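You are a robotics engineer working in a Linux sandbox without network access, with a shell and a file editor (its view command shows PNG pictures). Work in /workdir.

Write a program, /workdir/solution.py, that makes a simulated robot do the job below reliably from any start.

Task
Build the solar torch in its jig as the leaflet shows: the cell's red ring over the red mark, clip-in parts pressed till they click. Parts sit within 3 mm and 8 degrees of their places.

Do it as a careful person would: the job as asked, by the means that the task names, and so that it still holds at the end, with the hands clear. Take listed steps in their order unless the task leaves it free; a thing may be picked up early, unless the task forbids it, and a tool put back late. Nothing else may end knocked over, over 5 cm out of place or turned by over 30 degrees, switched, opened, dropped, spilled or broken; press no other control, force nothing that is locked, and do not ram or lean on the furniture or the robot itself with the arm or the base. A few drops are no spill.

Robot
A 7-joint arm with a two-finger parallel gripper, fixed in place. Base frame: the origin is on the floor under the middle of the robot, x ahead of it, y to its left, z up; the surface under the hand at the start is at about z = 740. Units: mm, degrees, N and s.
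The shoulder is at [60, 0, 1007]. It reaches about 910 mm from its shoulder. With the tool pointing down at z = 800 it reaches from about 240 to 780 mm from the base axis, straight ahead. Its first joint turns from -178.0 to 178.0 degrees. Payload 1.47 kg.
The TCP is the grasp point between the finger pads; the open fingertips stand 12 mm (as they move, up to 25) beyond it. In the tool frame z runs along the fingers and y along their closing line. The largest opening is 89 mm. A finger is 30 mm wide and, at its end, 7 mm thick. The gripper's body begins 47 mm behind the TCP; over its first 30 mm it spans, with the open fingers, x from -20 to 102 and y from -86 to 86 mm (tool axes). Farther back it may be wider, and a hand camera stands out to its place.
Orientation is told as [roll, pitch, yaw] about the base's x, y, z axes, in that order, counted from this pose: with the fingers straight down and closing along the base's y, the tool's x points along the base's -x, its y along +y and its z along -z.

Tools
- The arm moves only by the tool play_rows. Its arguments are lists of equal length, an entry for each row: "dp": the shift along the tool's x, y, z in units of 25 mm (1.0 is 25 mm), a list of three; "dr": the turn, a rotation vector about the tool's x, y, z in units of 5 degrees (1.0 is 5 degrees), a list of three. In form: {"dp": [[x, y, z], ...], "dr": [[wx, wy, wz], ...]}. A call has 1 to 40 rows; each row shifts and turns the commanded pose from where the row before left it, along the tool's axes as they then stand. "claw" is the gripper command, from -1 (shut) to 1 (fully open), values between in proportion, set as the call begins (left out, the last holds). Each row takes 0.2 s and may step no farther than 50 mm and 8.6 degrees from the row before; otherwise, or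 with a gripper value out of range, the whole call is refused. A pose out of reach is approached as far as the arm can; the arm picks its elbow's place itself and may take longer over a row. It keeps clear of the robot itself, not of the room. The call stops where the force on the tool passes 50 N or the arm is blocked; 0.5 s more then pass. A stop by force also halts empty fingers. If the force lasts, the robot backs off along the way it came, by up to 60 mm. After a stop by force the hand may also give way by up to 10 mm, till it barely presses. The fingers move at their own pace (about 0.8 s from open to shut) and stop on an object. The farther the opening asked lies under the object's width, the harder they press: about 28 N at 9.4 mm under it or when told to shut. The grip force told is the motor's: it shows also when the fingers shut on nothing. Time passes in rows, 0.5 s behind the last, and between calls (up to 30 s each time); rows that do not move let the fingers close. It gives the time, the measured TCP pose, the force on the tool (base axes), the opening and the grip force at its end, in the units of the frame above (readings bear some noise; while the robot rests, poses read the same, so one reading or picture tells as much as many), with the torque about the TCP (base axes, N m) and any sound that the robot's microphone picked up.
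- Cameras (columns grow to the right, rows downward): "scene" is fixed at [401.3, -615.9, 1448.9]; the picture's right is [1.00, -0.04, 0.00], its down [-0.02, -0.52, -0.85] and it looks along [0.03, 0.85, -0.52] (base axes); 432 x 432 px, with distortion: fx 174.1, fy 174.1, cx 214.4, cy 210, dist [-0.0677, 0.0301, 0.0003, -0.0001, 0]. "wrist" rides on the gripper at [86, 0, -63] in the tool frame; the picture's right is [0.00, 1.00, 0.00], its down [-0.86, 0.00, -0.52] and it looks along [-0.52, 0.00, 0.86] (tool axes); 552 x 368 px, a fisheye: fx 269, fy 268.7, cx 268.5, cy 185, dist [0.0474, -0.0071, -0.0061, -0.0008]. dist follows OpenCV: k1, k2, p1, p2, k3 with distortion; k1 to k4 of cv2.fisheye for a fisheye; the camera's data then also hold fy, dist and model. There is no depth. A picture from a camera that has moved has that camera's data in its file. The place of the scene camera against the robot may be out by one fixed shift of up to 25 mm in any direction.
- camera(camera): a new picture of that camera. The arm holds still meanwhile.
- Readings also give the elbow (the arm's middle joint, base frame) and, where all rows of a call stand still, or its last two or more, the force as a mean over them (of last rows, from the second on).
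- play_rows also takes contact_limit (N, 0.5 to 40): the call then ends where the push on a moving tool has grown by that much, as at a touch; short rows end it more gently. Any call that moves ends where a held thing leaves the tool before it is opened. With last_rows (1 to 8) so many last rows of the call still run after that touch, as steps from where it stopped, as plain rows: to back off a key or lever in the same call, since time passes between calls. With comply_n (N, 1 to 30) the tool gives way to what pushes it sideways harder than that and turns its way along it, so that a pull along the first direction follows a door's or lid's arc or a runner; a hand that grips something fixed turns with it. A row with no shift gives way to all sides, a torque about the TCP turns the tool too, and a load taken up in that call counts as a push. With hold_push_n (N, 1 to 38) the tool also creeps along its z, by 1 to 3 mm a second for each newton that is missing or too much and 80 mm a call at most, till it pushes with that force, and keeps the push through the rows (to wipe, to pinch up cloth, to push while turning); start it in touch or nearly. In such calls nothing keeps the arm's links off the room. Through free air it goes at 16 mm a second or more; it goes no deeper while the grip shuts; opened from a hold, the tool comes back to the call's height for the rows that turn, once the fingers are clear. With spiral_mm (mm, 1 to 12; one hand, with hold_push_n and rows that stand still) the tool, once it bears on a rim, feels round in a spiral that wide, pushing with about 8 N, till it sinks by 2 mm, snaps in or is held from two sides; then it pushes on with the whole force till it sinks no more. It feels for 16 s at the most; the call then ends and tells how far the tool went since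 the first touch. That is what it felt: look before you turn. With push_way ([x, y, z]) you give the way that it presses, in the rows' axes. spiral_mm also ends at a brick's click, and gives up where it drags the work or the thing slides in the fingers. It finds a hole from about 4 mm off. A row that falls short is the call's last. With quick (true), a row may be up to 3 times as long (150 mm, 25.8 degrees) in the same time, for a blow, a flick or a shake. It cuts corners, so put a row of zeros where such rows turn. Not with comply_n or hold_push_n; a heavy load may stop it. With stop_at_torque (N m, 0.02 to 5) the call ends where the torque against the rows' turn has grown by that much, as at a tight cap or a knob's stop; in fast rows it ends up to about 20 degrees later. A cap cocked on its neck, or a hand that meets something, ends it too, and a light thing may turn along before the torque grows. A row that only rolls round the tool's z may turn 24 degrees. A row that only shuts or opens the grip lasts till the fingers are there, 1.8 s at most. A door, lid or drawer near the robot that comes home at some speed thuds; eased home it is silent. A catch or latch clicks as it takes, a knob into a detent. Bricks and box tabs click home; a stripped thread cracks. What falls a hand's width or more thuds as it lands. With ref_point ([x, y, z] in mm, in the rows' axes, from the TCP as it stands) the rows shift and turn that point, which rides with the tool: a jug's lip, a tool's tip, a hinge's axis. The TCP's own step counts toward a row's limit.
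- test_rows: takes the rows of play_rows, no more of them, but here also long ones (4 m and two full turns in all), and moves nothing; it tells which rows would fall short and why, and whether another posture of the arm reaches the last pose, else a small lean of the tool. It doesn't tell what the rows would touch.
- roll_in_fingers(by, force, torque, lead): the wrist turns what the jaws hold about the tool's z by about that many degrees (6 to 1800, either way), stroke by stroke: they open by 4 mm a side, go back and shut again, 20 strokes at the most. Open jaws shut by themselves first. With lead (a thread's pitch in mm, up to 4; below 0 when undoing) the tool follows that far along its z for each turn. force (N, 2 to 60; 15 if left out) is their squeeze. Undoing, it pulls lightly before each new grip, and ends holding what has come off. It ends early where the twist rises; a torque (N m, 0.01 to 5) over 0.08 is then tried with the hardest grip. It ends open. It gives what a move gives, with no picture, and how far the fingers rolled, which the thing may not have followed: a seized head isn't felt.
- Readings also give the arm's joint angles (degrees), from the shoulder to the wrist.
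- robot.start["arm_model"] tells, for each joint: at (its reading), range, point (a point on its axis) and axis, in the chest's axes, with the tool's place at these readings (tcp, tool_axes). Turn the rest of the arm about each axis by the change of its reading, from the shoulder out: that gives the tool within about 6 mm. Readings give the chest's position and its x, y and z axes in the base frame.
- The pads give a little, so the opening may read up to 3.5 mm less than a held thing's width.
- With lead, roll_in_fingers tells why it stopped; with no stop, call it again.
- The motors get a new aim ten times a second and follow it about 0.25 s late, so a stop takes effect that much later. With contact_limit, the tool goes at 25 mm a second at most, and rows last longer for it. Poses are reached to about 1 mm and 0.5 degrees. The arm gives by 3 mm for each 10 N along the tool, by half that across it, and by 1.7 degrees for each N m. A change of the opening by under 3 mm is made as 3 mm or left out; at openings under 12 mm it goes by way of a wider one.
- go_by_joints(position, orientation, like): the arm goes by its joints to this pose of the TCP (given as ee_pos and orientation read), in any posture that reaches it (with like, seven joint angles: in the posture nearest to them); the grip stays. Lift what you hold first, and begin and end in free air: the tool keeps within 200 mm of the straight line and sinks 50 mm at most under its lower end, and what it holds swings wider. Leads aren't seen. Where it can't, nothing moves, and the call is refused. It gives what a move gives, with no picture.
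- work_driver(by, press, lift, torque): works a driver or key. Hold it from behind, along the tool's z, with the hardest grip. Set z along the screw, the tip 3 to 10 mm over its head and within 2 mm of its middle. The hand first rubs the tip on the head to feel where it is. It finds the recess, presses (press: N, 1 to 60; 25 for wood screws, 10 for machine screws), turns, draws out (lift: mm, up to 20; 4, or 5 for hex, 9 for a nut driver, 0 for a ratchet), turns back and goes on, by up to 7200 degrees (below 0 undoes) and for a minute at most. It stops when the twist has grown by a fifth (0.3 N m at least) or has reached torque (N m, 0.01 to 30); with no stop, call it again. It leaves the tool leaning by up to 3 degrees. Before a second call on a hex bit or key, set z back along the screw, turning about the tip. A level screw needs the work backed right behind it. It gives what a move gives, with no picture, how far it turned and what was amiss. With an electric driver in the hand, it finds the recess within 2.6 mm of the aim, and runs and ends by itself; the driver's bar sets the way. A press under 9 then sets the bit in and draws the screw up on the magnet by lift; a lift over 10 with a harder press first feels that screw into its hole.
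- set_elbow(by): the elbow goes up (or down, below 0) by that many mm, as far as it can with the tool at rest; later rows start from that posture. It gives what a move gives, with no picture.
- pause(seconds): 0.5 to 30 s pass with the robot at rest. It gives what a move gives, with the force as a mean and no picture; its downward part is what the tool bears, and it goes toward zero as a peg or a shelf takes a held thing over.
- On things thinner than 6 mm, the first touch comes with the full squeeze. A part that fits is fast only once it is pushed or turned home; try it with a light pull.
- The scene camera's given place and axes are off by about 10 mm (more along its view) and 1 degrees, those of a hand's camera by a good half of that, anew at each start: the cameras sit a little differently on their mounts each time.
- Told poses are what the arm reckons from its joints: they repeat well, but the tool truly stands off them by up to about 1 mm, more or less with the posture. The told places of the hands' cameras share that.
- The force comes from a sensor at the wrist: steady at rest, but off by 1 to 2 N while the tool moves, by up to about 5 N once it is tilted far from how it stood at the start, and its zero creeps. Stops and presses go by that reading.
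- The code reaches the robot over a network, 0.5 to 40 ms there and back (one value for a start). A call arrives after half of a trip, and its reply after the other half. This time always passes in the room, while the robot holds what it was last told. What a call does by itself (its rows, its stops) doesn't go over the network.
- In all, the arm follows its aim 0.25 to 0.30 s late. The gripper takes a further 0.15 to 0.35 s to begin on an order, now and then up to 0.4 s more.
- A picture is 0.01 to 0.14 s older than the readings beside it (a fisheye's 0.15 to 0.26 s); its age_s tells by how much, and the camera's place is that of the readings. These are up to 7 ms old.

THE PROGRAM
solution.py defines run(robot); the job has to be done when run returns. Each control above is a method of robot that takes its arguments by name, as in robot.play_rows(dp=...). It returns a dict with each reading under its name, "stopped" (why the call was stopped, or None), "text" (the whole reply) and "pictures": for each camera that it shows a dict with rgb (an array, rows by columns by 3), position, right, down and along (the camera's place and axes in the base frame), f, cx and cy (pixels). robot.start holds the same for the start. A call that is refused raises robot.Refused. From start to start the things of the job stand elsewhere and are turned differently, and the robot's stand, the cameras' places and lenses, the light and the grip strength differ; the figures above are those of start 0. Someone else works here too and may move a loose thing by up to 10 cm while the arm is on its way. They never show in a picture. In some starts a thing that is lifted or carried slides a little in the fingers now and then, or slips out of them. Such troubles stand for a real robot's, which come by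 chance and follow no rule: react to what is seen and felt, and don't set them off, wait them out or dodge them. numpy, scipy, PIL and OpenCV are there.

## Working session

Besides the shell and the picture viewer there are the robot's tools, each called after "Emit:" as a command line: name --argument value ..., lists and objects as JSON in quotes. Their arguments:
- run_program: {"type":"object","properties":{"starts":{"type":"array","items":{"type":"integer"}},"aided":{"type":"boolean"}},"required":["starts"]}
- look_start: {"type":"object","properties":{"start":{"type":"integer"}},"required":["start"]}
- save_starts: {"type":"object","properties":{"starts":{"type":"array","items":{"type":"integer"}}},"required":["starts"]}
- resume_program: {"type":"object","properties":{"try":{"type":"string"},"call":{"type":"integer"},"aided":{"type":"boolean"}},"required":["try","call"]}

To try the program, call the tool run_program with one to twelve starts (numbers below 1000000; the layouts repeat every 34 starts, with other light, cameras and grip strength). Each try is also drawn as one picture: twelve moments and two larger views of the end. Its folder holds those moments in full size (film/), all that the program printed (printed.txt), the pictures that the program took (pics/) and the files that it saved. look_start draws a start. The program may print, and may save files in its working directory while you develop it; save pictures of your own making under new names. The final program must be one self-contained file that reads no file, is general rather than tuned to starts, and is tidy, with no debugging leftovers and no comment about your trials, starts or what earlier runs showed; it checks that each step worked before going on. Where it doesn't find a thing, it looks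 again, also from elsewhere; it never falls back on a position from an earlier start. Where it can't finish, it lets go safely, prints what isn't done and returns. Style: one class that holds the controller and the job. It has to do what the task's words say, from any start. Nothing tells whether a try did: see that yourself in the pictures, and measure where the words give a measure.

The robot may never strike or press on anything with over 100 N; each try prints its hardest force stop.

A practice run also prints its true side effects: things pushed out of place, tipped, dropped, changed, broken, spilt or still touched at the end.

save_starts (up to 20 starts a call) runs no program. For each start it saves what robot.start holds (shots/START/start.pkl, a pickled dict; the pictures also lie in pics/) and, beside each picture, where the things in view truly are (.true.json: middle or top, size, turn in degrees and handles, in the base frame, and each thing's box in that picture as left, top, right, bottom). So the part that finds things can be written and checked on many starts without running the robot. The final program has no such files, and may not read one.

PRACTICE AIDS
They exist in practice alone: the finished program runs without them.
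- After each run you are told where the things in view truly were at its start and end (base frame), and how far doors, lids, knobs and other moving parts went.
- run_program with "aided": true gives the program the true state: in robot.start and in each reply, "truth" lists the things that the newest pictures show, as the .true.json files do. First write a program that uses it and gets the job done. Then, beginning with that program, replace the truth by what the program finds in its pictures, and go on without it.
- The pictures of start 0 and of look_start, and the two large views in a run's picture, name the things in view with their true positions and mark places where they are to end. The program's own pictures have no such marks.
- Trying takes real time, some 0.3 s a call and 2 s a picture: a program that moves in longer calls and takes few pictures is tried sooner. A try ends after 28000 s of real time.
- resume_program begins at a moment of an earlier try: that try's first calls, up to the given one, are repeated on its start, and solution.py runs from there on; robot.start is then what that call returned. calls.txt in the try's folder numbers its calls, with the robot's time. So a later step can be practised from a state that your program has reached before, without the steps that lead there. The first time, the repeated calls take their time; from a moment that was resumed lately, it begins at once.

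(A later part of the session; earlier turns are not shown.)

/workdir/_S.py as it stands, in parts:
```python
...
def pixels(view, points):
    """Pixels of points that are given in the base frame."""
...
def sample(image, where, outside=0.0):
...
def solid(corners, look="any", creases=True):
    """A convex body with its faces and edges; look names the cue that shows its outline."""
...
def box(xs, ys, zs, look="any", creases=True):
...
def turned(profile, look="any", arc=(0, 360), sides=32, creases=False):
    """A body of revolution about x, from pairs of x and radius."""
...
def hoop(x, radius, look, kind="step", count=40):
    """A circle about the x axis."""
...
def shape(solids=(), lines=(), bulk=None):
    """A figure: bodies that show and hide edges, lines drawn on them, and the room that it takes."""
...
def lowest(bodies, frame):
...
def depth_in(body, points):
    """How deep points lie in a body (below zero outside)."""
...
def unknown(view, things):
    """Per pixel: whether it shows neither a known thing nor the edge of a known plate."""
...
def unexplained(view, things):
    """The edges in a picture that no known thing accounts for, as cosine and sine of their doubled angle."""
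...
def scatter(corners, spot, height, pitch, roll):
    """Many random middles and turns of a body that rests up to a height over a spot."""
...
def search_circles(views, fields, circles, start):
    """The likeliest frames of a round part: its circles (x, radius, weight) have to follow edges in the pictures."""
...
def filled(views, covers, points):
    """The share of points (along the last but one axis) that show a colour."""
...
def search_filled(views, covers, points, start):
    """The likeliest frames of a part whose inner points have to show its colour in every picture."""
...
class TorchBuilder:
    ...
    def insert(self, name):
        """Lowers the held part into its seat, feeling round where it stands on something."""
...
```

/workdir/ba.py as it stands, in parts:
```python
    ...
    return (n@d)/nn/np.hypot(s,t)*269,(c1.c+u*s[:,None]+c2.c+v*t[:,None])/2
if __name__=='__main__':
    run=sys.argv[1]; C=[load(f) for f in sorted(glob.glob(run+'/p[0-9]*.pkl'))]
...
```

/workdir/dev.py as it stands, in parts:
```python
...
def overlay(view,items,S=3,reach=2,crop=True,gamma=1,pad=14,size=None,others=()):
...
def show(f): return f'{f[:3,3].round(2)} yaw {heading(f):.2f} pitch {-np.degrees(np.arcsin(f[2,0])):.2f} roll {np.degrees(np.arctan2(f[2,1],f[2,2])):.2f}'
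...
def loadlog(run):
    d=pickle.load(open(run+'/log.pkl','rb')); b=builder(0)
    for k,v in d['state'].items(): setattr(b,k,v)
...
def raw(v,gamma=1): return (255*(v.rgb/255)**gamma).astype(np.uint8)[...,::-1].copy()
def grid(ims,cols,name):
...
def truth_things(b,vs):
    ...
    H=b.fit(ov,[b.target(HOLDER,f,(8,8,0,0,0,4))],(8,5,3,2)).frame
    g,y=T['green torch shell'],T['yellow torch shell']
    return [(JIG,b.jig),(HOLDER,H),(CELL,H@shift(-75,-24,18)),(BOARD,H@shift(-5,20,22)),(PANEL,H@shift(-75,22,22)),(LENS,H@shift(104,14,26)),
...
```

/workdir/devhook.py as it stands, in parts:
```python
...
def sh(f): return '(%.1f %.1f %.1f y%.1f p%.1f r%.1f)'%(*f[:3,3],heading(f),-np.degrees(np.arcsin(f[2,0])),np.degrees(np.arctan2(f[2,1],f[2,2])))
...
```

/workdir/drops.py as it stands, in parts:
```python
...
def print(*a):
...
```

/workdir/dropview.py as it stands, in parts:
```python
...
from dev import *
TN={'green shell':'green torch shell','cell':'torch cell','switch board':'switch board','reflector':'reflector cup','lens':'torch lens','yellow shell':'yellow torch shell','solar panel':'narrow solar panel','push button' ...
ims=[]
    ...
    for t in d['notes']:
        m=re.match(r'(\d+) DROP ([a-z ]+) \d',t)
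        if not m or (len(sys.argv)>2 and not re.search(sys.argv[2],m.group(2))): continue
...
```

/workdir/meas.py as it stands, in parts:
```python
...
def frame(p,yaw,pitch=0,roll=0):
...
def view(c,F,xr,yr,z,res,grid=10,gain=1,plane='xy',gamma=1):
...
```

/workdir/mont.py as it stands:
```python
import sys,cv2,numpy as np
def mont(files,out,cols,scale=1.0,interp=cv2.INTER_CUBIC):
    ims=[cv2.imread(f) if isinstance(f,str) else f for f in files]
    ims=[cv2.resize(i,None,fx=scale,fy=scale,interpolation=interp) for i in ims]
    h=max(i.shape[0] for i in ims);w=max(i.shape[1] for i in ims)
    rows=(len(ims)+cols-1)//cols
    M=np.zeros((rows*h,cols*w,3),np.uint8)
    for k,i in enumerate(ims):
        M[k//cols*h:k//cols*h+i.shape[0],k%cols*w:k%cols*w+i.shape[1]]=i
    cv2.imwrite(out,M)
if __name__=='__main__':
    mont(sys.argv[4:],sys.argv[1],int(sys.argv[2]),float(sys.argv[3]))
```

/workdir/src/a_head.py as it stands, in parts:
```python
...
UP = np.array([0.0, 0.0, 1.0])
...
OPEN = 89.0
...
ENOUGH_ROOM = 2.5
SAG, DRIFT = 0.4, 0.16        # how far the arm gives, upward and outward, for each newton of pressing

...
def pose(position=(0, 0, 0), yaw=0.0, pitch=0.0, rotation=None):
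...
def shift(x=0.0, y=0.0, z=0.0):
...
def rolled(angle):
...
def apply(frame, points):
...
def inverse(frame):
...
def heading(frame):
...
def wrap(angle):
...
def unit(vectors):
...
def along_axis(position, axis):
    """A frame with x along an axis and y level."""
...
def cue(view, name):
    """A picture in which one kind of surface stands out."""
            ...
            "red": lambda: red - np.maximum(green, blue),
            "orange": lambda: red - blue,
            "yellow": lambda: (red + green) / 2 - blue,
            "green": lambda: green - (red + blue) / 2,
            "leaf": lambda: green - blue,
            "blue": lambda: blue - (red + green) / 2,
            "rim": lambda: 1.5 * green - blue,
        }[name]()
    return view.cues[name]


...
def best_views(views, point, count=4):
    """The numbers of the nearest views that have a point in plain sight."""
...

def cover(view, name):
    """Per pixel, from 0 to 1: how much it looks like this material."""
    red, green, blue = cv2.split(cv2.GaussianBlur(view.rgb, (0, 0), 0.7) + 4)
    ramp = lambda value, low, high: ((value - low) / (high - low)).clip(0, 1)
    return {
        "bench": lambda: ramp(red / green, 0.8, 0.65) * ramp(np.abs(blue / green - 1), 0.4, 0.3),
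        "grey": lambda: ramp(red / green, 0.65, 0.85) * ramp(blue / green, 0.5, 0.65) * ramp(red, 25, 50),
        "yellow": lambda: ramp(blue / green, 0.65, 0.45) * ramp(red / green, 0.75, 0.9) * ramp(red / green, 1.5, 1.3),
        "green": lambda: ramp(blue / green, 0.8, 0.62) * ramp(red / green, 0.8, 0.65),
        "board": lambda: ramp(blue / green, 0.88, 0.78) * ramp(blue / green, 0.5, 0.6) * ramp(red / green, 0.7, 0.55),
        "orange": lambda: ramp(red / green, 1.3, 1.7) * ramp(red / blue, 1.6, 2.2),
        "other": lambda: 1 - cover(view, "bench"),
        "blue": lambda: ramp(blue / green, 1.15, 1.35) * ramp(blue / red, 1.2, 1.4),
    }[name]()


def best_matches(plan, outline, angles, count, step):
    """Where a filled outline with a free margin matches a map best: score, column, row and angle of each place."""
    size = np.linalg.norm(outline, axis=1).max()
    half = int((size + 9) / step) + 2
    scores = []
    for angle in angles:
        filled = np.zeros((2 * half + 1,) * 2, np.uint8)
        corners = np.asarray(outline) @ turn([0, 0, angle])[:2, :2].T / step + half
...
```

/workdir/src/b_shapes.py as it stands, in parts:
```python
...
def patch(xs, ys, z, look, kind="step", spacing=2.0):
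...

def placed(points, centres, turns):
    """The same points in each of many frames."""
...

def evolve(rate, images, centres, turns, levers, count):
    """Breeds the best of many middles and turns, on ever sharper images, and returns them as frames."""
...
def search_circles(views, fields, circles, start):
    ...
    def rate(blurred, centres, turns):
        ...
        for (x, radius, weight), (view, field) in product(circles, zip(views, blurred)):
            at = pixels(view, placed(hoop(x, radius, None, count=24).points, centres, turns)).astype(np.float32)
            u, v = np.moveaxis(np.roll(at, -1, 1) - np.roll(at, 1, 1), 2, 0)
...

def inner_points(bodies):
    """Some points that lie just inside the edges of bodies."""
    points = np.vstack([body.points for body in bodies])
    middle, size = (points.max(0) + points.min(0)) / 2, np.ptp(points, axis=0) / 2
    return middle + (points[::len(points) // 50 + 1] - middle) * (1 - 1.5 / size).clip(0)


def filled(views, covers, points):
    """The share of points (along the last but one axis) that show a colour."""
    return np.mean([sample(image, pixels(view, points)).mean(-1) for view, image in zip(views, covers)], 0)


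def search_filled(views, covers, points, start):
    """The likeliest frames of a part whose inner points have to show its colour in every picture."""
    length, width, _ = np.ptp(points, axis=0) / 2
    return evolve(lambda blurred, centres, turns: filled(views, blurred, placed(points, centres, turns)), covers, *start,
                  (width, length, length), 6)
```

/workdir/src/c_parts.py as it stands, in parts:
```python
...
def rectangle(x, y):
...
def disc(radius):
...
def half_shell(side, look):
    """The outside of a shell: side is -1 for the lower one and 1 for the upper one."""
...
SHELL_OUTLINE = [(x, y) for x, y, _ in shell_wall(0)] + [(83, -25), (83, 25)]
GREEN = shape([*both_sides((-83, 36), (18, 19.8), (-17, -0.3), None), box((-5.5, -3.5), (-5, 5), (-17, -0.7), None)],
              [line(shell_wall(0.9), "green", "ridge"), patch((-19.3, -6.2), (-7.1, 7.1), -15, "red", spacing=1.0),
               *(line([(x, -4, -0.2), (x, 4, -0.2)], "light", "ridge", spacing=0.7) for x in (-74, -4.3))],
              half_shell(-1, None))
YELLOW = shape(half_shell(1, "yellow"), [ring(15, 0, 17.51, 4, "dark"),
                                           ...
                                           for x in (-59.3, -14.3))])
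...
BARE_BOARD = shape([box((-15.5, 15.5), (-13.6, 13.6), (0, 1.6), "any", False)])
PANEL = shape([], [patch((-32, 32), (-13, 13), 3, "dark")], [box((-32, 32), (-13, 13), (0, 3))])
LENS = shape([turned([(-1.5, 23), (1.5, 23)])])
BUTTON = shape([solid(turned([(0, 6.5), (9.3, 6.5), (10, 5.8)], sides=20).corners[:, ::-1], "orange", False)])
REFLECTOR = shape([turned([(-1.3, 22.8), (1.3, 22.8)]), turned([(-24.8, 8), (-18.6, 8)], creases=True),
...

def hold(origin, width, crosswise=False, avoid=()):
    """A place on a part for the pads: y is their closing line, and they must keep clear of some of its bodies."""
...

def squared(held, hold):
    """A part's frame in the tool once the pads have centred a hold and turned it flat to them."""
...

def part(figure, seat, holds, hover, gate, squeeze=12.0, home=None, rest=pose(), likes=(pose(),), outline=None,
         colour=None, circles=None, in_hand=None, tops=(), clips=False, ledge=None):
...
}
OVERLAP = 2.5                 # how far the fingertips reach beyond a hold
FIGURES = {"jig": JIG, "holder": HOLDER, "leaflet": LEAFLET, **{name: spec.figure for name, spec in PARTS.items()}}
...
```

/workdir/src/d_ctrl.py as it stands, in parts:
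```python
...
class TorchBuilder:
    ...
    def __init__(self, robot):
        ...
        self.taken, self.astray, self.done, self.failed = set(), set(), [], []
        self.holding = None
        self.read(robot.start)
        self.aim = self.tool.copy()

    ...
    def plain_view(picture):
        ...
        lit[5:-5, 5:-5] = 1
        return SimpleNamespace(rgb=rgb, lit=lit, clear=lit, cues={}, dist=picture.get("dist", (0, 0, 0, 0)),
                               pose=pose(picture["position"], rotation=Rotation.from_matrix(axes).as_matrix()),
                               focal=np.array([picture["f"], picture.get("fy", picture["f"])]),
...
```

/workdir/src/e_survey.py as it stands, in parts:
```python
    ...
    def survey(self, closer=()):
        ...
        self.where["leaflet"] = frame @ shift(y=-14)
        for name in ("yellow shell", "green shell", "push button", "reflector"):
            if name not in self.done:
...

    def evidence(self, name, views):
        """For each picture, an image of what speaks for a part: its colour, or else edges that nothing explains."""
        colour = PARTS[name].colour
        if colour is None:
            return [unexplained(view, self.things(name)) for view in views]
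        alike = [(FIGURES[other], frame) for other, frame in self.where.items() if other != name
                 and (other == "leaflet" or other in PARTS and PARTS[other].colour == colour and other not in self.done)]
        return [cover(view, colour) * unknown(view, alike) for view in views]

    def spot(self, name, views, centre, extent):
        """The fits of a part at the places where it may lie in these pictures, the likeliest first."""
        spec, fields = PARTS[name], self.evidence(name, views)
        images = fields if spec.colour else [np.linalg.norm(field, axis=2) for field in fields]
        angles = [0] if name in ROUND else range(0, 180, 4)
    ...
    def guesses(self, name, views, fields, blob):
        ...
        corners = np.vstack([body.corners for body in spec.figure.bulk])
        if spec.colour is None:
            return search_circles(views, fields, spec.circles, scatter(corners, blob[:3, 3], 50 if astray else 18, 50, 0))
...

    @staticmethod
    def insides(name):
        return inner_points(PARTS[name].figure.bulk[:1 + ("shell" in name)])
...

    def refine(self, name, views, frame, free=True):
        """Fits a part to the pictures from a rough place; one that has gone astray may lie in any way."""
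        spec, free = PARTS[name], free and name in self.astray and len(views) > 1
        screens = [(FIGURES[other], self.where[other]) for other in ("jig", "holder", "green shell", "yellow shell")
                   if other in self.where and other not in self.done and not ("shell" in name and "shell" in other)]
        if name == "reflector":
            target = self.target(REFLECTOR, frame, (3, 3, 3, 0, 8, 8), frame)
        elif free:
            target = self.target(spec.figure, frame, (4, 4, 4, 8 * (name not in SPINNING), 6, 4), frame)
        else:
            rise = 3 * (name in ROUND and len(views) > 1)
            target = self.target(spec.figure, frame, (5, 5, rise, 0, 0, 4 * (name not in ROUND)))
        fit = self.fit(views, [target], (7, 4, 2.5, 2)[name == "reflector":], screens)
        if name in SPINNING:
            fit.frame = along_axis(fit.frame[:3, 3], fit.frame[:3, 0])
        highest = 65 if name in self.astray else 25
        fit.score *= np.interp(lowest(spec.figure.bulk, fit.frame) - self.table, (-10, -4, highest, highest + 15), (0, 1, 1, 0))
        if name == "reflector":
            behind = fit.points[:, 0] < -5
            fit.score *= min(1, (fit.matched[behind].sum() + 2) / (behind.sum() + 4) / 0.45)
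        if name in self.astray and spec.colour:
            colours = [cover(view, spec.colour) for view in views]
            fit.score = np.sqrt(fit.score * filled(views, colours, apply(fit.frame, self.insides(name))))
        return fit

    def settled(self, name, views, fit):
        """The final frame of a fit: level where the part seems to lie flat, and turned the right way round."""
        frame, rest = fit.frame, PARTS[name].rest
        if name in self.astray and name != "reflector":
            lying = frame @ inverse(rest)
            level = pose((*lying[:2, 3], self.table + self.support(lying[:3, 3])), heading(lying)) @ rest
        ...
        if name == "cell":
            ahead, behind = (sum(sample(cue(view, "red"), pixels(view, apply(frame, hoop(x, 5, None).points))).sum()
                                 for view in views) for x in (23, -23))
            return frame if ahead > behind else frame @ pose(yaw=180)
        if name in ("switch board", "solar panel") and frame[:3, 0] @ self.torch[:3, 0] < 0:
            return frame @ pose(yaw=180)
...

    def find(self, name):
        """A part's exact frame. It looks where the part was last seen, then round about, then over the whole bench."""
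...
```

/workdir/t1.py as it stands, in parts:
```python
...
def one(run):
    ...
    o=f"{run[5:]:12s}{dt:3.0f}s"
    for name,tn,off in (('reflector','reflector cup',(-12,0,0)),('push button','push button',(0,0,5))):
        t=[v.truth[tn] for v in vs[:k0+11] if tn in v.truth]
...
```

```bash
cd /workdir && cp -r src src_bak_037 && cat > ed.py <<'E'
def sub(f,a,b):
    f='/workdir/src/'+f; s=open(f).read(); assert s.count(a)==1,(f,a[:60],s.count(a)); open(f,'w').write(s.replace(a,b))
def cut(f,a,z,b):
    """replace from the start of a up to (not including) z"""
    f='/workdir/src/'+f; s=open(f).read(); assert s.count(a)==1,(f,a[:60],s.count(a)); i=s.index(a); j=s.index(z,i+1) if z else len(s)
    open(f,'w').write(s[:i]+b+s[j:])
E
python3 - <<'E'
from ed import *
sub('c_parts.py','''BUTTON = shape([solid(turned([(0, 6.5), (9.3, 6.5), (10, 5.8)], sides=20).corners[:, ::-1], "orange", False)])''',
'''BUTTON = shape([solid(turned([(0, 5), (4, 6.5), (9.3, 6.5), (10, 5.8)], sides=20).corners[:, ::-1], "red", False)])''')
sub('a_head.py','''            "orange": lambda: red - blue,
''','')
sub('a_head.py','''            "leaf": lambda: green - blue,
            "blue": lambda: blue - (red + green) / 2,
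            "rim": lambda: 1.5 * green - blue,
''','')
sub('a_head.py','''        "other": lambda''','''        "black": lambda: ramp(green, 70, 50) * ramp(red / green, 0.7, 0.85) * ramp(blue / green, 1.4, 1.25),
        "other": lambda''')
cut('c_parts.py','def part(figure','OVERLAP = ','''def part(figure, seat, grip, holds, hover, gate, squeeze=12.0, home=None, rest=pose(), rights=50, likes=(pose(),),
         outline=None, colours=(), circles=None, mark=None, under=None, in_hand=None, tops=(), clips=False, ledge=None):
    """What the job needs to know of a part.

    seat: its frame in the torch; home: its frame in the holder; rest: its frame when it lies on the bench;
    rights: the tilt from which it falls back to rest; likes: turns that leave it as it is;
    grip: the hold that sets it in; holds: those to move it by; squeeze: how far under its width the fingers are sent;
    outline, colours (of its top and its underside), circles: what it is searched by;
    mark: a box round the edges that tell it best; under, in_hand: how it looks overturned and between the fingers;
    hover: a height over the seat at which it touches nothing; gate: it has gone in if it gets lower than this,
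    or if the fingertips get down to the ledge of the torch;
    tops: x and z of points on it once it is home, with the hand's yaw to touch them; clips: it has to click.
    """
    return SimpleNamespace(**locals())


SPINS = [rolled(angle) for angle in range(0, 360, 15)]
BOWL = solid(REFLECTOR.bulk[2].corners * [1, 0.85, 0.85] + [3, 0, 0])
PARTS = {
    "green shell": part(
        GREEN, pose(), hold((-24, 0, -12.5), 39.6), shell_holds(GREEN, (-12.5, -4.5)), 18, 2.5,
        rest=pose((0, 0, 22.5), pitch=-4.2), rights=65, outline=SHELL_OUTLINE, colours=["green"],
        mark=box((-21, -5), (-9, 9), (-16, -14)), under=shape(half_shell(-1, "green"))),
    "cell": part(
        CELL, shift(-39.7, 0, -6), hold((0, 0, 0.5), 18), [hold((0, 0, 0), 18), hold((0, 0, 0), 64.6, True)], 19, 8.0,
        home=pose((-75, -24, 18), 180), rest=shift(z=9), likes=SPINS, outline=rectangle(32, 9), colours=["blue"],
        tops=[(-39.7, 2.5, 180)], clips=True, ledge=3.4),
    "switch board": part(
        BOARD, shift(15.3, 0, -1.2), hold((0, 0, 8.3), 12, False, BARE_BOARD.bulk),
        [hold((0, 0, 8.3), 12, True, BARE_BOARD.bulk), hold((0, 0, 0.8), 27, thin=True),
         hold((0, 0, 0.8), 31, True, thin=True)], 8, 2.2,
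        home=shift(-5, 20, 22), rights=76, outline=rectangle(15, 13), colours=["board"],
        mark=box((-4, 4), (-4, 4), (14, 15)), under=shape(BARE_BOARD.solids, bulk=BOARD.bulk), in_hand=BARE_BOARD),
    "reflector": part(
        REFLECTOR, shift(69.8), hold((0, 0, -1), 45.6),
        [hold((0, 0, -1), 45.6), hold((-21.7, 0, -1), 16, False, [REFLECTOR.bulk[0], BOWL])], 14, 1.0,
        rest=pose((0, 0, 20), pitch=-32), rights=35, likes=SPINS, outline=disc(20),
        circles=[(0, 22.8, 2), (1.3, 19.4, 1), (-24.8, 8, 1)], mark=box((-30, -5), (-30, 30), (-30, 30)),
        tops=[(43.5, 8, 90)], ledge=0),
    "lens": part(
        LENS, shift(76.3), hold((12.4, 0, -1), 46), [hold((0, 0, 0), 46, thin=True)], 14, 1.0,
        home=shift(104, 14, 26), rest=pose((0, 0, 1.5), pitch=90),
        likes=[spin @ pose(yaw=yaw) for yaw in (0, 180) for spin in SPINS], outline=disc(23),
        circles=[(-1.5, 23, 1), (1.5, 23, 1)], tops=[(87.7, 22.2, 180), (43.5, 8, 90)], ledge=0),
    "yellow shell": part(
        YELLOW, pose(), hold((-10, 0, 5.5), 39.6), shell_holds(YELLOW, (5.5, 12)), 14, 6.0,
        rights=65, outline=SHELL_OUTLINE, colours=["yellow"], mark=box((-65, 22), (-6, 6), (17, 18)),
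        under=shape(half_shell(1, "yellow")), tops=[(-37, 17.4, 180)], clips=True),
    "solar panel": part(
        PANEL, shift(-36.8, 0, 17.4), hold((0, 0, 2.2), 26, thin=True),
        [*(hold((x, 0, 1.5), 26, thin=True) for x in (0, -18, 18)), hold((0, 0, 1.5), 64, True, thin=True)], 8, 4.0,
        squeeze=4, home=shift(-75, 22, 22), rights=76, outline=rectangle(32, 13), colours=["blue", "black"],
        under=shape([box((-32, 32), (-13, 13), (0, 3), "dark", False)]), tops=[(-37, 20.3, 180)], clips=True),
    "push button": part(
        BUTTON, shift(15, 0, 17.1), hold((0, 0, 6), 13), [hold((0, 0, z), 13) for z in (6, 8, 9.7)], 10, 5.0,
        squeeze=4, rights=32, likes=[pose(yaw=yaw) for yaw in range(0, 360, 15)], outline=disc(6.5),
        colours=["orange"], tops=[(15, 27.1, 180)], clips=True),
}
''')
cut('c_parts.py','def hold(origin','def squared','''def hold(origin, width, crosswise=False, avoid=(), thin=False):
    """A place on a part for the pads: y is their closing line, and they must keep clear of some of its bodies.

    At a thin hold the fingers have to feel their way down to what the part lies on.
    """
    return SimpleNamespace(frame=pose(origin, 90 * crosswise), width=width, avoid=list(avoid), thin=thin)


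def shell_holds(figure, heights):
    body, head = figure.bulk
    avoid = [solid(body.corners * [1, 0.85, 1]), head]
    return [hold((x, 0, z), 39.6, False, avoid) for x in (-30, -62, 8) for z in heights]


''')
# perception
cut('e_survey.py','    def evidence(','    def spot(self','''    def evidence(self, name, views):
        """For each picture, an image of what speaks for a part: its colour, or else edges that nothing explains."""
        colours = PARTS[name].colours
        if not colours:
            return [unexplained(view, self.things(name)) for view in views]
        alike = [(FIGURES[other], frame) for other, frame in self.where.items() if other != name and (
            other == "leaflet" or other in PARTS and colours[0] in PARTS[other].colours and other not in self.done)]
        return [np.max([cover(view, colour) for colour in colours], 0) * unknown(view, alike) for view in views]

''')
sub('e_survey.py','fields if spec.colour else','fields if spec.colours else')
cut('e_survey.py','        if spec.colour is None:','    @staticmethod\n    def insides','''        if not spec.colours:
            return search_circles(views, fields, spec.circles, scatter(corners, blob[:3, 3], 50 if astray else 18, 50, 0))
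        flips = (0,) if name in ROUND else (0, 180)
        frames = [blob @ pose((x, 0, self.support(blob[:3, 3])), yaw) @ spec.rest for yaw in flips for x in (-7, 0, 7)]
        if not astray:
            return frames
        points = self.insides(name)
        start = scatter(corners, blob[:3, 3], 60, 60 if len(spec.likes) > 1 else 15, 35)
        frames += [frame @ rolled(roll) @ pose(yaw=yaw) for frame in search_filled(views, fields, points, start)
                   for yaw in flips for roll in ((0, -15, 15) if "shell" in name else (0,))]
        middle = shift(z=points[:, 2].mean())
        return frames + [frame @ middle @ rolled(180) @ inverse(middle) for frame in frames if spec.under]

''')
cut('e_survey.py','    def refine(','    def settled(','''    def refine(self, name, views, frame, free=True):
        """Fits a part to the pictures from a rough place; one that has gone astray may lie in any way."""
        spec, astray, overturned = PARTS[name], name in self.astray, frame[2, 2] < 0
        figure = spec.under if overturned and spec.under else spec.figure
        screens = [(FIGURES[other], self.where[other]) for other in ("jig", "holder", "green shell", "yellow shell")
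                   if other in self.where and other not in self.done and not ("shell" in name and "shell" in other)]
        if name == "reflector":
            target = self.target(figure, frame, (3, 3, 3, 0, 8, 8), frame)
        elif free and astray and len(views) > 1:
            target = self.target(figure, frame, (4, 4, 4, 8 * (name not in SPINNING), 6, 4), frame)
        else:
            rise = 3 * (name in ROUND and len(views) > 1)
            target = self.target(figure, frame, (5, 5, rise, 0, 0, 4 * (name not in ROUND)))
        fit = self.fit(views, [target], (7, 4, 2.5, 2)[name == "reflector":], screens)
        if name in SPINNING:
            fit.frame = along_axis(fit.frame[:3, 3], fit.frame[:3, 0])
        bottom, highest = lowest(figure.bulk, fit.frame) - self.table, 65 if astray else 25
        fit.score *= np.interp(bottom, (-10, -4, highest, highest + 15), (0, 1, 1, 0))
        if spec.mark and figure is spec.figure and (astray or name == "reflector"):
            telling = fit.matched[depth_in(spec.mark, fit.points) > 0]
            fit.score *= min(1, (telling.sum() + 1) / (len(telling) + 4) / 0.4)
        if astray and spec.colours:
            colours = [cover(view, spec.colours[-int(overturned)]) for view in views]
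            fit.score = np.sqrt(fit.score * filled(views, colours, apply(fit.frame, self.insides(name))))
            fit.score *= 0.9 if figure is spec.under else 1
        if self.vacant and np.linalg.norm((fit.frame - self.torch @ spec.seat)[:3, 3]) < 12:
            fit.score = 0.0
        return fit

''')
cut('e_survey.py','    def find(self','zzzz' and None,'''    def identify(self, name, views, lead):
        """The best fit of a part at a rough place or round about it."""
        spec, guesses = PARTS[name], [lead]
        if name in self.astray:
            nests = [shift(z=z) @ self.torch @ spec.seat for z in (0, 4, 8)]
            nests += [self.where["holder"] @ spec.home] if spec.home is not None else []
            guesses += [nest for nest in nests if np.linalg.norm((nest - lead)[:2, 3]) < 60]
        fits = [self.best_fit(name, views, guesses)]
        if name in self.astray or fits[0].score < SURE[name] + 0.2 * (len(views) > 2):
            fits += self.spot(name, views, pose(lead[:3, 3]), (150, 150))[:1]
        return max(fits, key=lambda fit: fit.score)

    def find(self, name):
        """A part's exact frame. It looks where the part was last seen, then round about, then over the whole bench."""
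        leads, surveys = [self.where[name]] if name in self.where else [], 0
        self.set_gap(OPEN)
        self.mind_elbow()
        for _ in range(12):
            if not leads:
                surveys += 1
                if surveys > 2:
                    break
                self.astray.add(name)
                views = self.survey()
                leads = [fit.frame for fit in self.spot(name, views, self.jig @ shift(y=50), (340, 240))[:3]]
                leads.append(self.torch @ PARTS[name].seat)
            lead = leads.pop(0)
            views = self.close_views(name, lead)
            best = self.identify(name, views, lead)
            swung = len(views) == 1 and abs(heading(inverse(lead) @ best.frame)) > 25
            self.note("looked", name, round(best.score, 2), sh(inverse(self.jig) @ best.frame))
            if swung or np.linalg.norm((best.frame - lead)[:2, 3]) > 25:
                if best.score > 0.7 * SURE[name]:
                    leads.insert(0, best.frame)
            elif best.score >= SURE[name]:
                self.where[name] = self.settled(name, views, best)
                return self.where[name]
        raise Trouble(f"the {name} was not found")
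''')
sub('d_ctrl.py','''        self.holding = None
        self.read''','''        self.holding = None
        self.vacant = False
        self.read''')
E
cat > t14.py <<'E'
# offline: identify each dropped part in the first close views that have it in the middle
import re,time
from dev import *
from multiprocessing import Pool
TN={'green shell':'green torch shell','cell':'torch cell','switch board':'switch board','reflector':'reflector cup','lens':'torch lens','yellow shell':'yellow torch shell','solar panel':'narrow solar panel','push button':'push button'}
def one(r):
    d=pickle.load(open(r+'/log.pkl','rb')); b,vs=loadlog(r); out=[]
    for t in d['notes']:
        m=re.match(r'(\d+) DROP ([a-z ]+) \d',t)
        if not m or (len(sys.argv)>2 and not re.search(sys.argv[2],m.group(2))): continue
        n,name=int(m.group(1)),m.group(2)
        if 'drop '+name not in d['marks']: continue
        b.__dict__.update(d['marks']['drop '+name][1]); b.vacant=False
        N=[l['n'] for l in d['log']]
        looks=[int(x.split()[0]) for x in d['notes'] if re.match(r'\d+ looked '+name,x) and int(x.split()[0])>n]
        V=None
        for k in looks[:6]:
            c=[v for v,j in zip(vs,N) if j<=k][-3:]
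            if not all(TN[name] in v.truth for v in c): continue
            T=c[0].truth[TN[name]]; P=np.array(T['centre'],float)
            aim=np.mean([v.pose[:3,3]+80*unit(v.pose[:3,2]*[1,1,0]) for v in c],0)
            if np.linalg.norm((aim-P)[:2])<60: V=c; break
        if V is None: out.append((name,f'{r[5:8]}_{r[14:]} {name} no views',None)); continue
        t0=time.time(); f=b.identify(name,V,pose((*aim[:2],b.table))@PARTS[name].rest); F=b.settled(name,V,f)
        cs=np.vstack([x.corners for x in PARTS[name].figure.bulk]); e=apply(F,(cs.max(0)+cs.min(0))/2)-P-[0,0,b.table-740]
        tilt=np.degrees(np.arccos(F[2,2]))
        txt=f'{r[5:8]}_{r[14:]} {name[:6]} s{f.score:.2f} e{np.linalg.norm(e):.1f} tilt {tilt:.0f}/{T["tilt"]} yaw {wrap(heading(F)-T["yaw"]):.0f} {time.time()-t0:.0f}s'
        fig=PARTS[name].under if F[2,2]<0 and PARTS[name].under else PARTS[name].figure
        im=overlay(V[1],[(fig,F)],3,gamma=.8,size=(210,210),pad=20); cv2.putText(im,txt[:20],(2,12),0,.42,(255,255,255),1,cv2.LINE_AA)
        out.append((name,txt,im))
    return out
if __name__=='__main__':
    R=[r for p in sys.argv[1].split(',') for r in sorted(glob.glob(f'runs/{p}*'))]
    res=sorted(sum(Pool(2).map(one,R,1),[]),key=lambda t:list(TN).index(t[0]))
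    for _,t,_i in res: print(t)
    grid([i for _,_,i in res if i is not None],6,'a')
E
export OMP_NUM_THREADS=1; time python3 t14.py 037
```

```text
037_35 green  s0.89 e1.8 tilt 4/4 yaw 0 29s
037_37 green  s0.29 e35.2 tilt 97/2 yaw 1 19s
037_39 green  s0.82 e2.6 tilt 150/146 yaw 0 21s
037_41 green  s0.76 e3.2 tilt 168/163 yaw -1 21s
037_43 green  s0.91 e2.2 tilt 4/4 yaw -0 19s
037_45 green  s0.87 e2.2 tilt 11/11 yaw 1 28s
037_35 cell s0.89 e0.6 tilt 0/119 yaw -0 6s
037_37 cell s0.85 e0.6 tilt 0/111 yaw 1 6s
037_43 cell s0.89 e1.0 tilt 0/79 yaw -0 9s
037_45 cell s0.88 e0.3 tilt 40/41 yaw 1 6s
037_35 switch s0.89 e0.5 tilt 0/0 yaw -0 6s
037_37 switch s0.74 e0.9 tilt 21/21 yaw 1 12s
037_43 switch s0.61 e83.2 tilt 98/131 yaw -6 8s
037_45 switch s0.57 e142.2 tilt 115/17 yaw 33 9s
037_35 reflec s0.87 e0.9 tilt 32/36 yaw -0 4s
037_37 reflec s0.83 e0.8 tilt 32/32 yaw 0 7s
037_45 reflec s0.77 e1.1 tilt 33/37 yaw 1 4s
037_35 lens s0.70 e1.2 tilt 56/115 yaw -2 4s
037_37 lens no views
037_43 lens s0.52 e65.0 tilt 3/79 yaw -91 4s
037_45 lens s0.60 e4.7 tilt 0/5 yaw -2 2s
037_35 yellow s0.89 e0.6 tilt 0/0 yaw 1 22s
037_37 yellow s0.87 e1.1 tilt 23/26 yaw 1 23s
037_43 yellow s0.71 e0.9 tilt 177/177 yaw -0 23s
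037_45 yellow s0.88 e0.7 tilt 0/0 yaw -0 17s
037_35 solar  s0.44 e1.7 tilt 5/0 yaw 0 7s
037_37 solar  s0.64 e1.4 tilt 3/0 yaw 0 9s
037_45 solar panel no views
037_35 push b s0.96 e1.2 tilt 0/0 yaw 79 2s
037_45 push b s0.96 e0.3 tilt 0/0 yaw -96 2s
real	2m54.476s
user	5m28.924s
sys	0m7.091s
```

View /workdir/v/a.png

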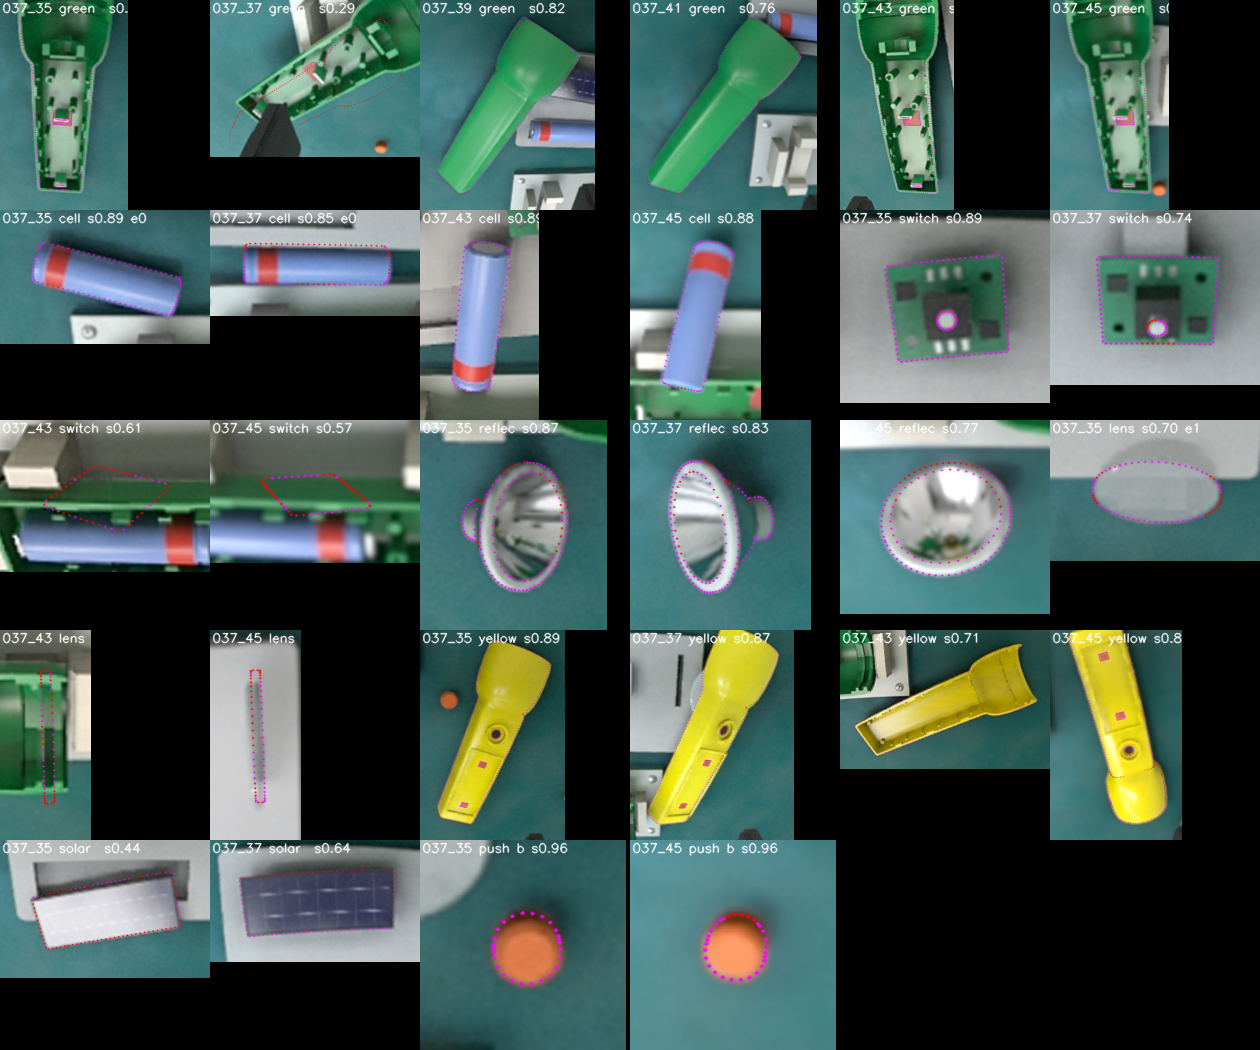

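```bash
cd /workdir && cat > t15.py <<'E'
import re
from dev import *
from t14 import TN
def get(r,name,k=0):
    r=glob.glob('runs/'+r)[0]; d=pickle.load(open(r+'/log.pkl','rb')); b,vs=loadlog(r)
    n=d['marks']['drop '+name][0]; b.__dict__.update(d['marks']['drop '+name][1]); b.vacant=False
    N=[l['n'] for l in d['log']]
    looks=[int(x.split()[0]) for x in d['notes'] if re.match(r'\d+ looked '+name,x) and int(x.split()[0])>n]
    V=[v for v,j in zip(vs,N) if j<=looks[k]][-3:]
    return b,V,next((v.truth[TN[name]] for v in V if TN[name] in v.truth),None)
def crop(v,P,h,img=None,size=200):
    u=pixels(v,np.array(P,float)); k=size/2/h
    im=raw(v,.8) if img is None else cv2.cvtColor((255*img).astype(np.uint8),cv2.COLOR_GRAY2BGR)
    return cv2.warpAffine(im,np.array([[k,0,size/2-u[0]*k],[0,k,size/2-u[1]*k]]),(size,size))
if __name__=='__main__':
    ims=[]
    for r,name,c,h,k in (('037_start35','solar panel','blue',60,0),('037_start37','solar panel','blue',60,0),('037_start37','green shell','green',150,0),('037_start45','switch board','board',50,0),('037_start43','switch board','board',50,0)):
        b,V,T=get(r,name,k)
        ims+=[crop(v,T['centre'],h) for v in V]+[crop(v,T['centre'],h,cover(v,c)) for v in V]
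        print(r,name,[sample(cv2.GaussianBlur(v.rgb,(0,0),2),pixels(v,np.array([T['centre']],float)))[0].round() for v in V])
    grid(ims,6,'a')
E
python3 t15.py
```

```text
037_start35 solar panel [array([56., 57., 77.], dtype=float32), array([221., 220., 226.], dtype=float32), array([55., 56., 85.], dtype=float32)]
037_start37 solar panel [array([59., 63., 84.], dtype=float32), array([43., 46., 73.], dtype=float32), array([60., 65., 92.], dtype=float32)]
037_start37 green shell [array([19., 64., 34.], dtype=float32), array([ 97., 120., 107.], dtype=float32), array([18., 71., 37.], dtype=float32)]
037_start45 switch board [array([100., 100., 100.], dtype=float32), array([80., 82., 81.], dtype=float32), array([132., 135., 135.], dtype=float32)]
037_start43 switch board [array([58., 60., 56.], dtype=float32), array([32., 87., 55.], dtype=float32), array([44., 93., 65.], dtype=float32)]
```

View /workdir/v/a.png

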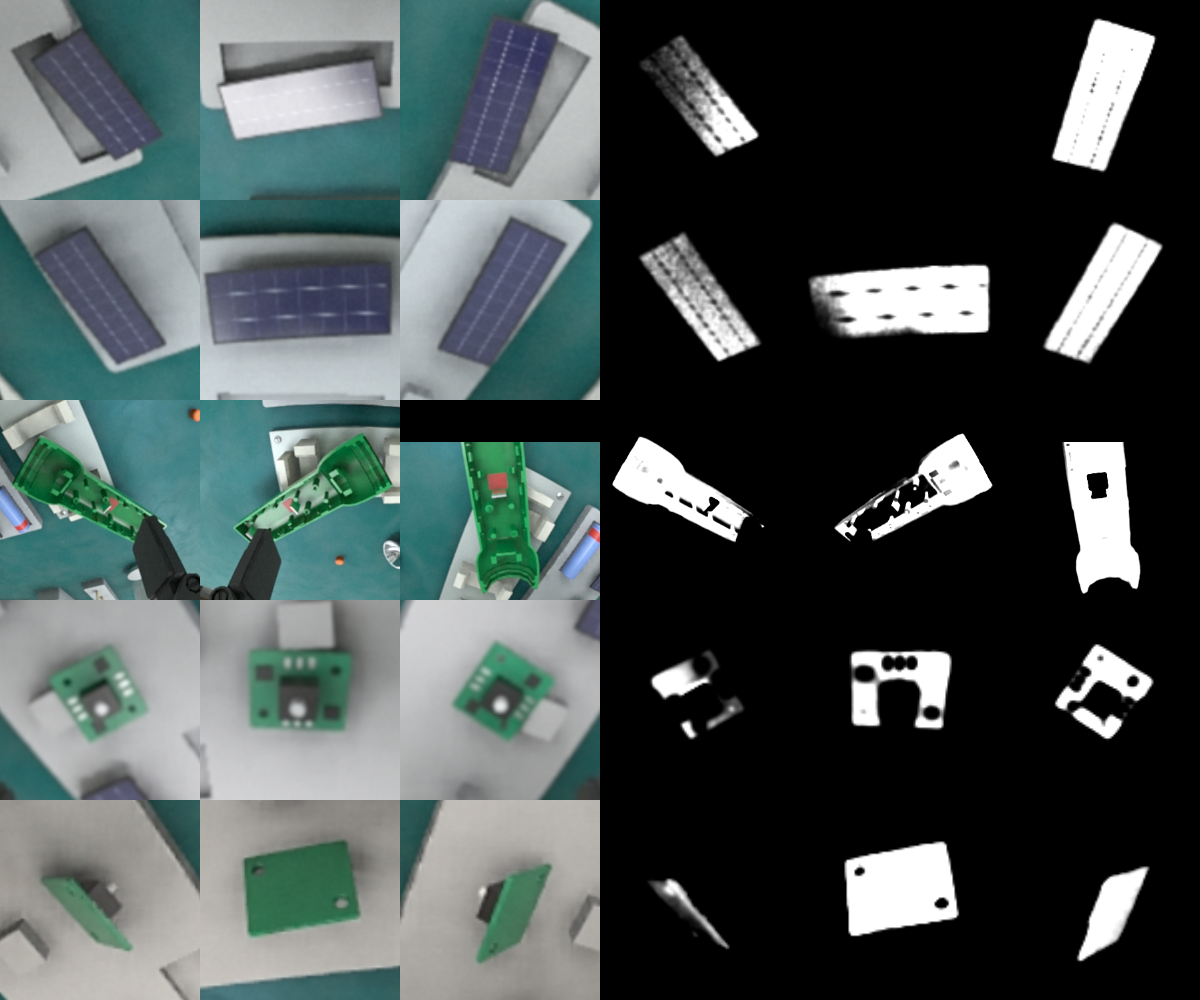

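```bash
cd /workdir && python3 - <<'E'
from ed import *
cut('a_head.py','def cover(view','def best_matches','''def cover(view, name):
    """Per pixel, from 0 to 1: how much it looks like this material."""
    def ramp(value, low, high):
        return ((value - low) / (high - low)).clip(0, 1)

    if name not in view.covers:
        red, green, blue = cv2.split(cv2.GaussianBlur(view.rgb, (0, 0), 0.7) + 4)
        warm, cool = red / green, blue / green
        view.covers[name] = {
            "bench": lambda: ramp(warm, 0.8, 0.65) * ramp(np.abs(cool - 1), 0.4, 0.3),
            "other": lambda: 1 - cover(view, "bench"),
            "grey": lambda: ramp(warm, 0.65, 0.85) * ramp(cool, 0.5, 0.65) * ramp(red, 25, 50),
            "black": lambda: ramp(warm, 0.7, 0.85) * ramp(cool, 1.4, 1.25) * ramp(green, 70, 50),
            "yellow": lambda: ramp(cool, 0.65, 0.45) * ramp(warm, 0.75, 0.9) * ramp(warm, 1.5, 1.3),
            "green": lambda: ramp(cool, 0.8, 0.62) * ramp(warm, 0.8, 0.65),
            "board": lambda: ramp(cool, 0.9, 0.8) * ramp(cool, 0.5, 0.6) * ramp(warm, 0.76, 0.62),
            "orange": lambda: ramp(warm, 1.3, 1.7) * ramp(red / blue, 1.6, 2.2),
            "blue": lambda: ramp(cool, 1.12, 1.27) * ramp(blue / red, 1.15, 1.3) * ramp(warm, 0.55, 0.7),
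        }[name]()
    return view.covers[name]


''')
sub('d_ctrl.py','''cues={}, dist=picture.get("dist", (0, 0, 0, 0)),
''','''cues={}, covers={},
                               dist=picture.get("dist", (0, 0, 0, 0)),
''')
cut('b_shapes.py','def inner_points',None,'''def inner_points(bodies):
    """Some points that lie just inside the edges of bodies."""
    points = np.vstack([body.points for body in bodies])
    middle, size = (points.max(0) + points.min(0)) / 2, np.ptp(points, axis=0) / 2
    return middle + (points[::len(points) // 50 + 1] - middle) * (1 - 2 / size).clip(0)


def filled(views, covers, points):
    """For each view, the share of points (along the last but one axis) that show a colour."""
    return [sample(image, pixels(view, points), UNSEEN).mean(-1) for view, image in zip(views, covers)]


def search_filled(views, covers, points, start):
    """The likeliest frames of a part whose inner points have to show its colour in every picture."""
    def rate(blurred, centres, turns):
        return sum(filled(views, blurred, in_frames(points, centres, turns)))

    length, width, _ = np.ptp(points, axis=0) / 2
    covers = [np.maximum(image, UNSEEN * (1 - view.clear)) for view, image in zip(views, covers)]
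    return evolve(rate, covers, *start, (width, length, length), 6)
''')
sub('b_shapes.py','def placed(points','def in_frames(points')
sub('b_shapes.py','pixels(view, placed(hoop','pixels(view, in_frames(hoop')
sub('a_head.py','''SAG, DRIFT''','''UNSEEN = 0.5                  # what a point out of sight counts for in a search by colour
SAG, DRIFT''')
sub('e_survey.py','''        return [np.max([cover(view, colour) for colour in colours], 0) * unknown(view, alike) for view in views]
''','''        return [np.max([cover(view, colour) for colour in colours], 0) * unknown(view, alike)
                * (0.6 + 0.4 * unknown(view, self.things(name))) for view in views]
''')
sub('e_survey.py','''60, 60 if len(spec.likes) > 1 else 15, 35)''','''60, 15 if "shell" in name else 50, 35)''')
sub('e_survey.py','''            fit.score = np.sqrt(fit.score * filled(views, colours, apply(fit.frame, self.insides(name))))
            fit.score *= 0.9 if figure is spec.under else 1
''','''            share = np.mean(sorted(filled(views, colours, apply(fit.frame, self.insides(name))))[-2:])
            fit.score = np.sqrt(share) * fit.score ** (1 if figure is spec.under else 0.5)
''')
sub('c_parts.py','''patch((-32, 32), (-13, 13), 3, "dark")''','''patch((-32, 32), (-13, 13), 3, "dark")''')
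E
export OMP_NUM_THREADS=1; time python3 t14.py 037
```

```text
037_35 green  s0.92 e1.8 tilt 4/4 yaw 0 27s
037_37 green  s0.45 e36.8 tilt 81/2 yaw -1 18s
037_39 green  s0.85 e2.6 tilt 150/146 yaw 0 22s
037_41 green  s0.75 e3.2 tilt 168/163 yaw -1 21s
037_43 green  s0.94 e2.2 tilt 4/4 yaw -0 20s
037_45 green  s0.90 e2.2 tilt 11/11 yaw 1 25s
037_35 cell s0.91 e0.6 tilt 0/119 yaw -0 6s
037_37 cell s0.88 e0.6 tilt 0/111 yaw 1 6s
037_43 cell s0.92 e1.0 tilt 0/79 yaw -0 7s
037_45 cell s0.80 e5.2 tilt 40/41 yaw -180 5s
037_35 switch s0.91 e0.5 tilt 0/0 yaw -0 9s
037_37 switch s0.88 e0.8 tilt 21/21 yaw 1 10s
037_43 switch s0.59 e3.3 tilt 130/131 yaw -88 8s
037_45 switch s0.92 e0.9 tilt 18/17 yaw 1 8s
037_35 reflec s0.87 e0.9 tilt 32/36 yaw -0 4s
037_37 reflec s0.83 e0.8 tilt 32/32 yaw 0 8s
037_45 reflec s0.77 e1.1 tilt 33/37 yaw 1 4s
037_35 lens s0.70 e1.2 tilt 56/115 yaw -2 4s
037_37 lens no views
037_43 lens s0.52 e65.0 tilt 3/79 yaw -91 4s
037_45 lens s0.60 e4.7 tilt 0/5 yaw -2 2s
037_35 yellow s0.89 e0.6 tilt 0/0 yaw 1 21s
037_37 yellow s0.87 e1.1 tilt 23/26 yaw 1 22s
037_43 yellow s0.64 e0.9 tilt 177/177 yaw -0 20s
037_45 yellow s0.89 e0.7 tilt 0/0 yaw -0 16s
037_35 solar  s0.64 e0.5 tilt 0/0 yaw 0 7s
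037_37 solar  s0.85 e1.4 tilt 3/0 yaw 0 7s
037_45 solar panel no views
037_35 push b s0.96 e1.2 tilt 0/0 yaw 79 2s
037_45 push b s0.96 e0.3 tilt 0/0 yaw -96 1s
real	2m49.827s
user	5m15.769s
sys	0m6.529s
```

```bash
cd /workdir && python3 - <<'E'
from ed import *
sub('a_head.py','def best_matches','''def tint(view, names):
    return np.max([cover(view, name) for name in names], 0)


def best_matches''')
sub('e_survey.py','''        return [np.max([cover(view, colour) for colour in colours], 0) * unknown(view, alike)
                * (0.6 + 0.4 * unknown(view, self.things(name))) for view in views]
''','''        return [tint(view, colours) * unknown(view, alike) * (0.6 + 0.4 * unknown(view, self.things(name)))
                for view in views]
''')
sub('e_survey.py','''            colours = [cover(view, spec.colours[-int(overturned)]) for view in views]
''','''            colours = [tint(view, [spec.colours[-int(overturned)]] if spec.under else spec.colours) for view in views]
''')
sub('c_parts.py','''outline=rectangle(32, 9), colours=["blue"],
        tops''','''outline=rectangle(32, 9),
        colours=["blue", "orange"], tops''')
sub('e_survey.py','''        flips = (0,) if name in ROUND else (0, 180)
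''','''        flips = (0, 180) if "shell" in name else (0, 90) if name == "switch board" else (0,)
''')
sub('e_survey.py','''            ahead, behind = (sum(sample(cue(view, "red"), pixels(view, apply(frame, hoop(x, 5, None).points))).sum()
                                 for view in views) for x in (23, -23))
            return frame if ahead > behind else frame @ pose(yaw=180)
''','''            return frame if self.ring_ahead(views, frame) else frame @ pose(yaw=180)
''')
sub('e_survey.py','''    def settled(''','''    @staticmethod
    def ring_ahead(views, frame):
        """Whether a cell's red ring lies on the side to which the x of its frame points."""
        half = np.vstack([hoop(x, 6, None, count=8).points for x in range(10, 32, 2)])
        ahead, behind = (sum(filled(views, [cover(view, "orange") for view in views], apply(frame, half * way)))
                         for way in (1, -1))
        return ahead > behind

    def settled(''')
E
cat > t16.py <<'E'
from t15 import *
b,V,T=get('037_start43','lens',0); print(T)
ev=b.evidence('lens',V); ims=[crop(v,T['centre'],70,size=300) for v in V]+[crop(v,T['centre'],70,np.linalg.norm(e,axis=2),size=300) for v,e in zip(V,ev)]
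for f in b.spot('lens',V,pose(T['centre']),(150,150)): print(round(f.score,2),round(f.rank,2),show(f.frame))
for y in (0,90,180,270):
  f=b.best_fit('lens',V,[pose(T['centre'],y,79)]); print(f.score,show(f.frame))
b,V,T=get('037_start37','green shell',0); print(T)
ev=b.evidence('green shell',V); ims+=[crop(v,T['centre'],200,e,size=300) for v,e in zip(V,ev)]
for f in b.spot('green shell',V,pose(T['centre']),(150,150)): print(round(f.score,2),round(f.rank,2),show(f.frame))
f=b.best_fit('green shell',V,[pose(np.array(T['centre'])+[0,0,12],T['yaw'])]); print(f.score,show(f.frame))
for s,fr in b.match(V,ev,SHELL_OUTLINE,pose(T['centre']),14,(150,150),range(0,180,4),4): print(s,show(fr),best_views(V,fr[:3,3]+14*UP))
grid(ims,3,'a')
E
python3 t16.py
```

```text
{'name': 'torch lens', 'centre': [610.0, -19.0, 746.0], 'size': [3.0, 46.0, 46.0], 'yaw': 0.0, 'tilt': 79, 'foot_top_z': [738.0, 755.0]}
0.84 0.44 [610.17 -19.32 746.05] yaw -1.48 pitch -73.34 roll 0.00
0.34 0.23 [640.98  81.66 781.49] yaw -161.93 pitch 37.93 roll 0.00
0.33 0.19 [687.8  -32.35 771.68] yaw 95.29 pitch -9.35 roll 0.00
0.8553551565758221 [610.06 -19.58 746.12] yaw 171.21 pitch 73.64 roll 0.00
0.8589418073287185 [610.01 -19.63 746.13] yaw 169.70 pitch 74.20 roll 0.00
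0.874990420959269 [610.01 -19.6  746.15] yaw 171.27 pitch 74.04 roll 0.00
0.8602940529116785 [610.01 -19.62 746.13] yaw 169.75 pitch 74.16 roll 0.00
{'name': 'green torch shell', 'centre': [252.0, -485.0, 780.0], 'size': [166.0, 54.0, 30.0], 'yaw': -149.0, 'tilt': 2, 'foot_top_z': [762.0, 798.0]}
0.42 0.3 [ 268.15 -454.43  805.34] yaw -149.39 pitch 10.14 roll 80.53
0.4 0.25 [ 241.06 -491.18  790.95] yaw -148.20 pitch 1.66 roll -0.49
0.8597400722507471 [ 252.66 -483.96  791.58] yaw -148.20 pitch 1.42 roll 0.33
0.2545895278453827 [ 248.   -495.    739.99] yaw 16.00 pitch -0.00 roll 0.00 [2, 1, 0]
0.15321670472621918 [ 170.   -553.    739.99] yaw 44.00 pitch -0.00 roll 0.00 [1, 0, 2]
0.11055274307727814 [ 338.   -457.    739.99] yaw 36.00 pitch -0.00 roll 0.00 [1]
0.043725404888391495 [ 350.   -361.    739.99] yaw 92.00 pitch -0.00 roll 0.00 [0]
```

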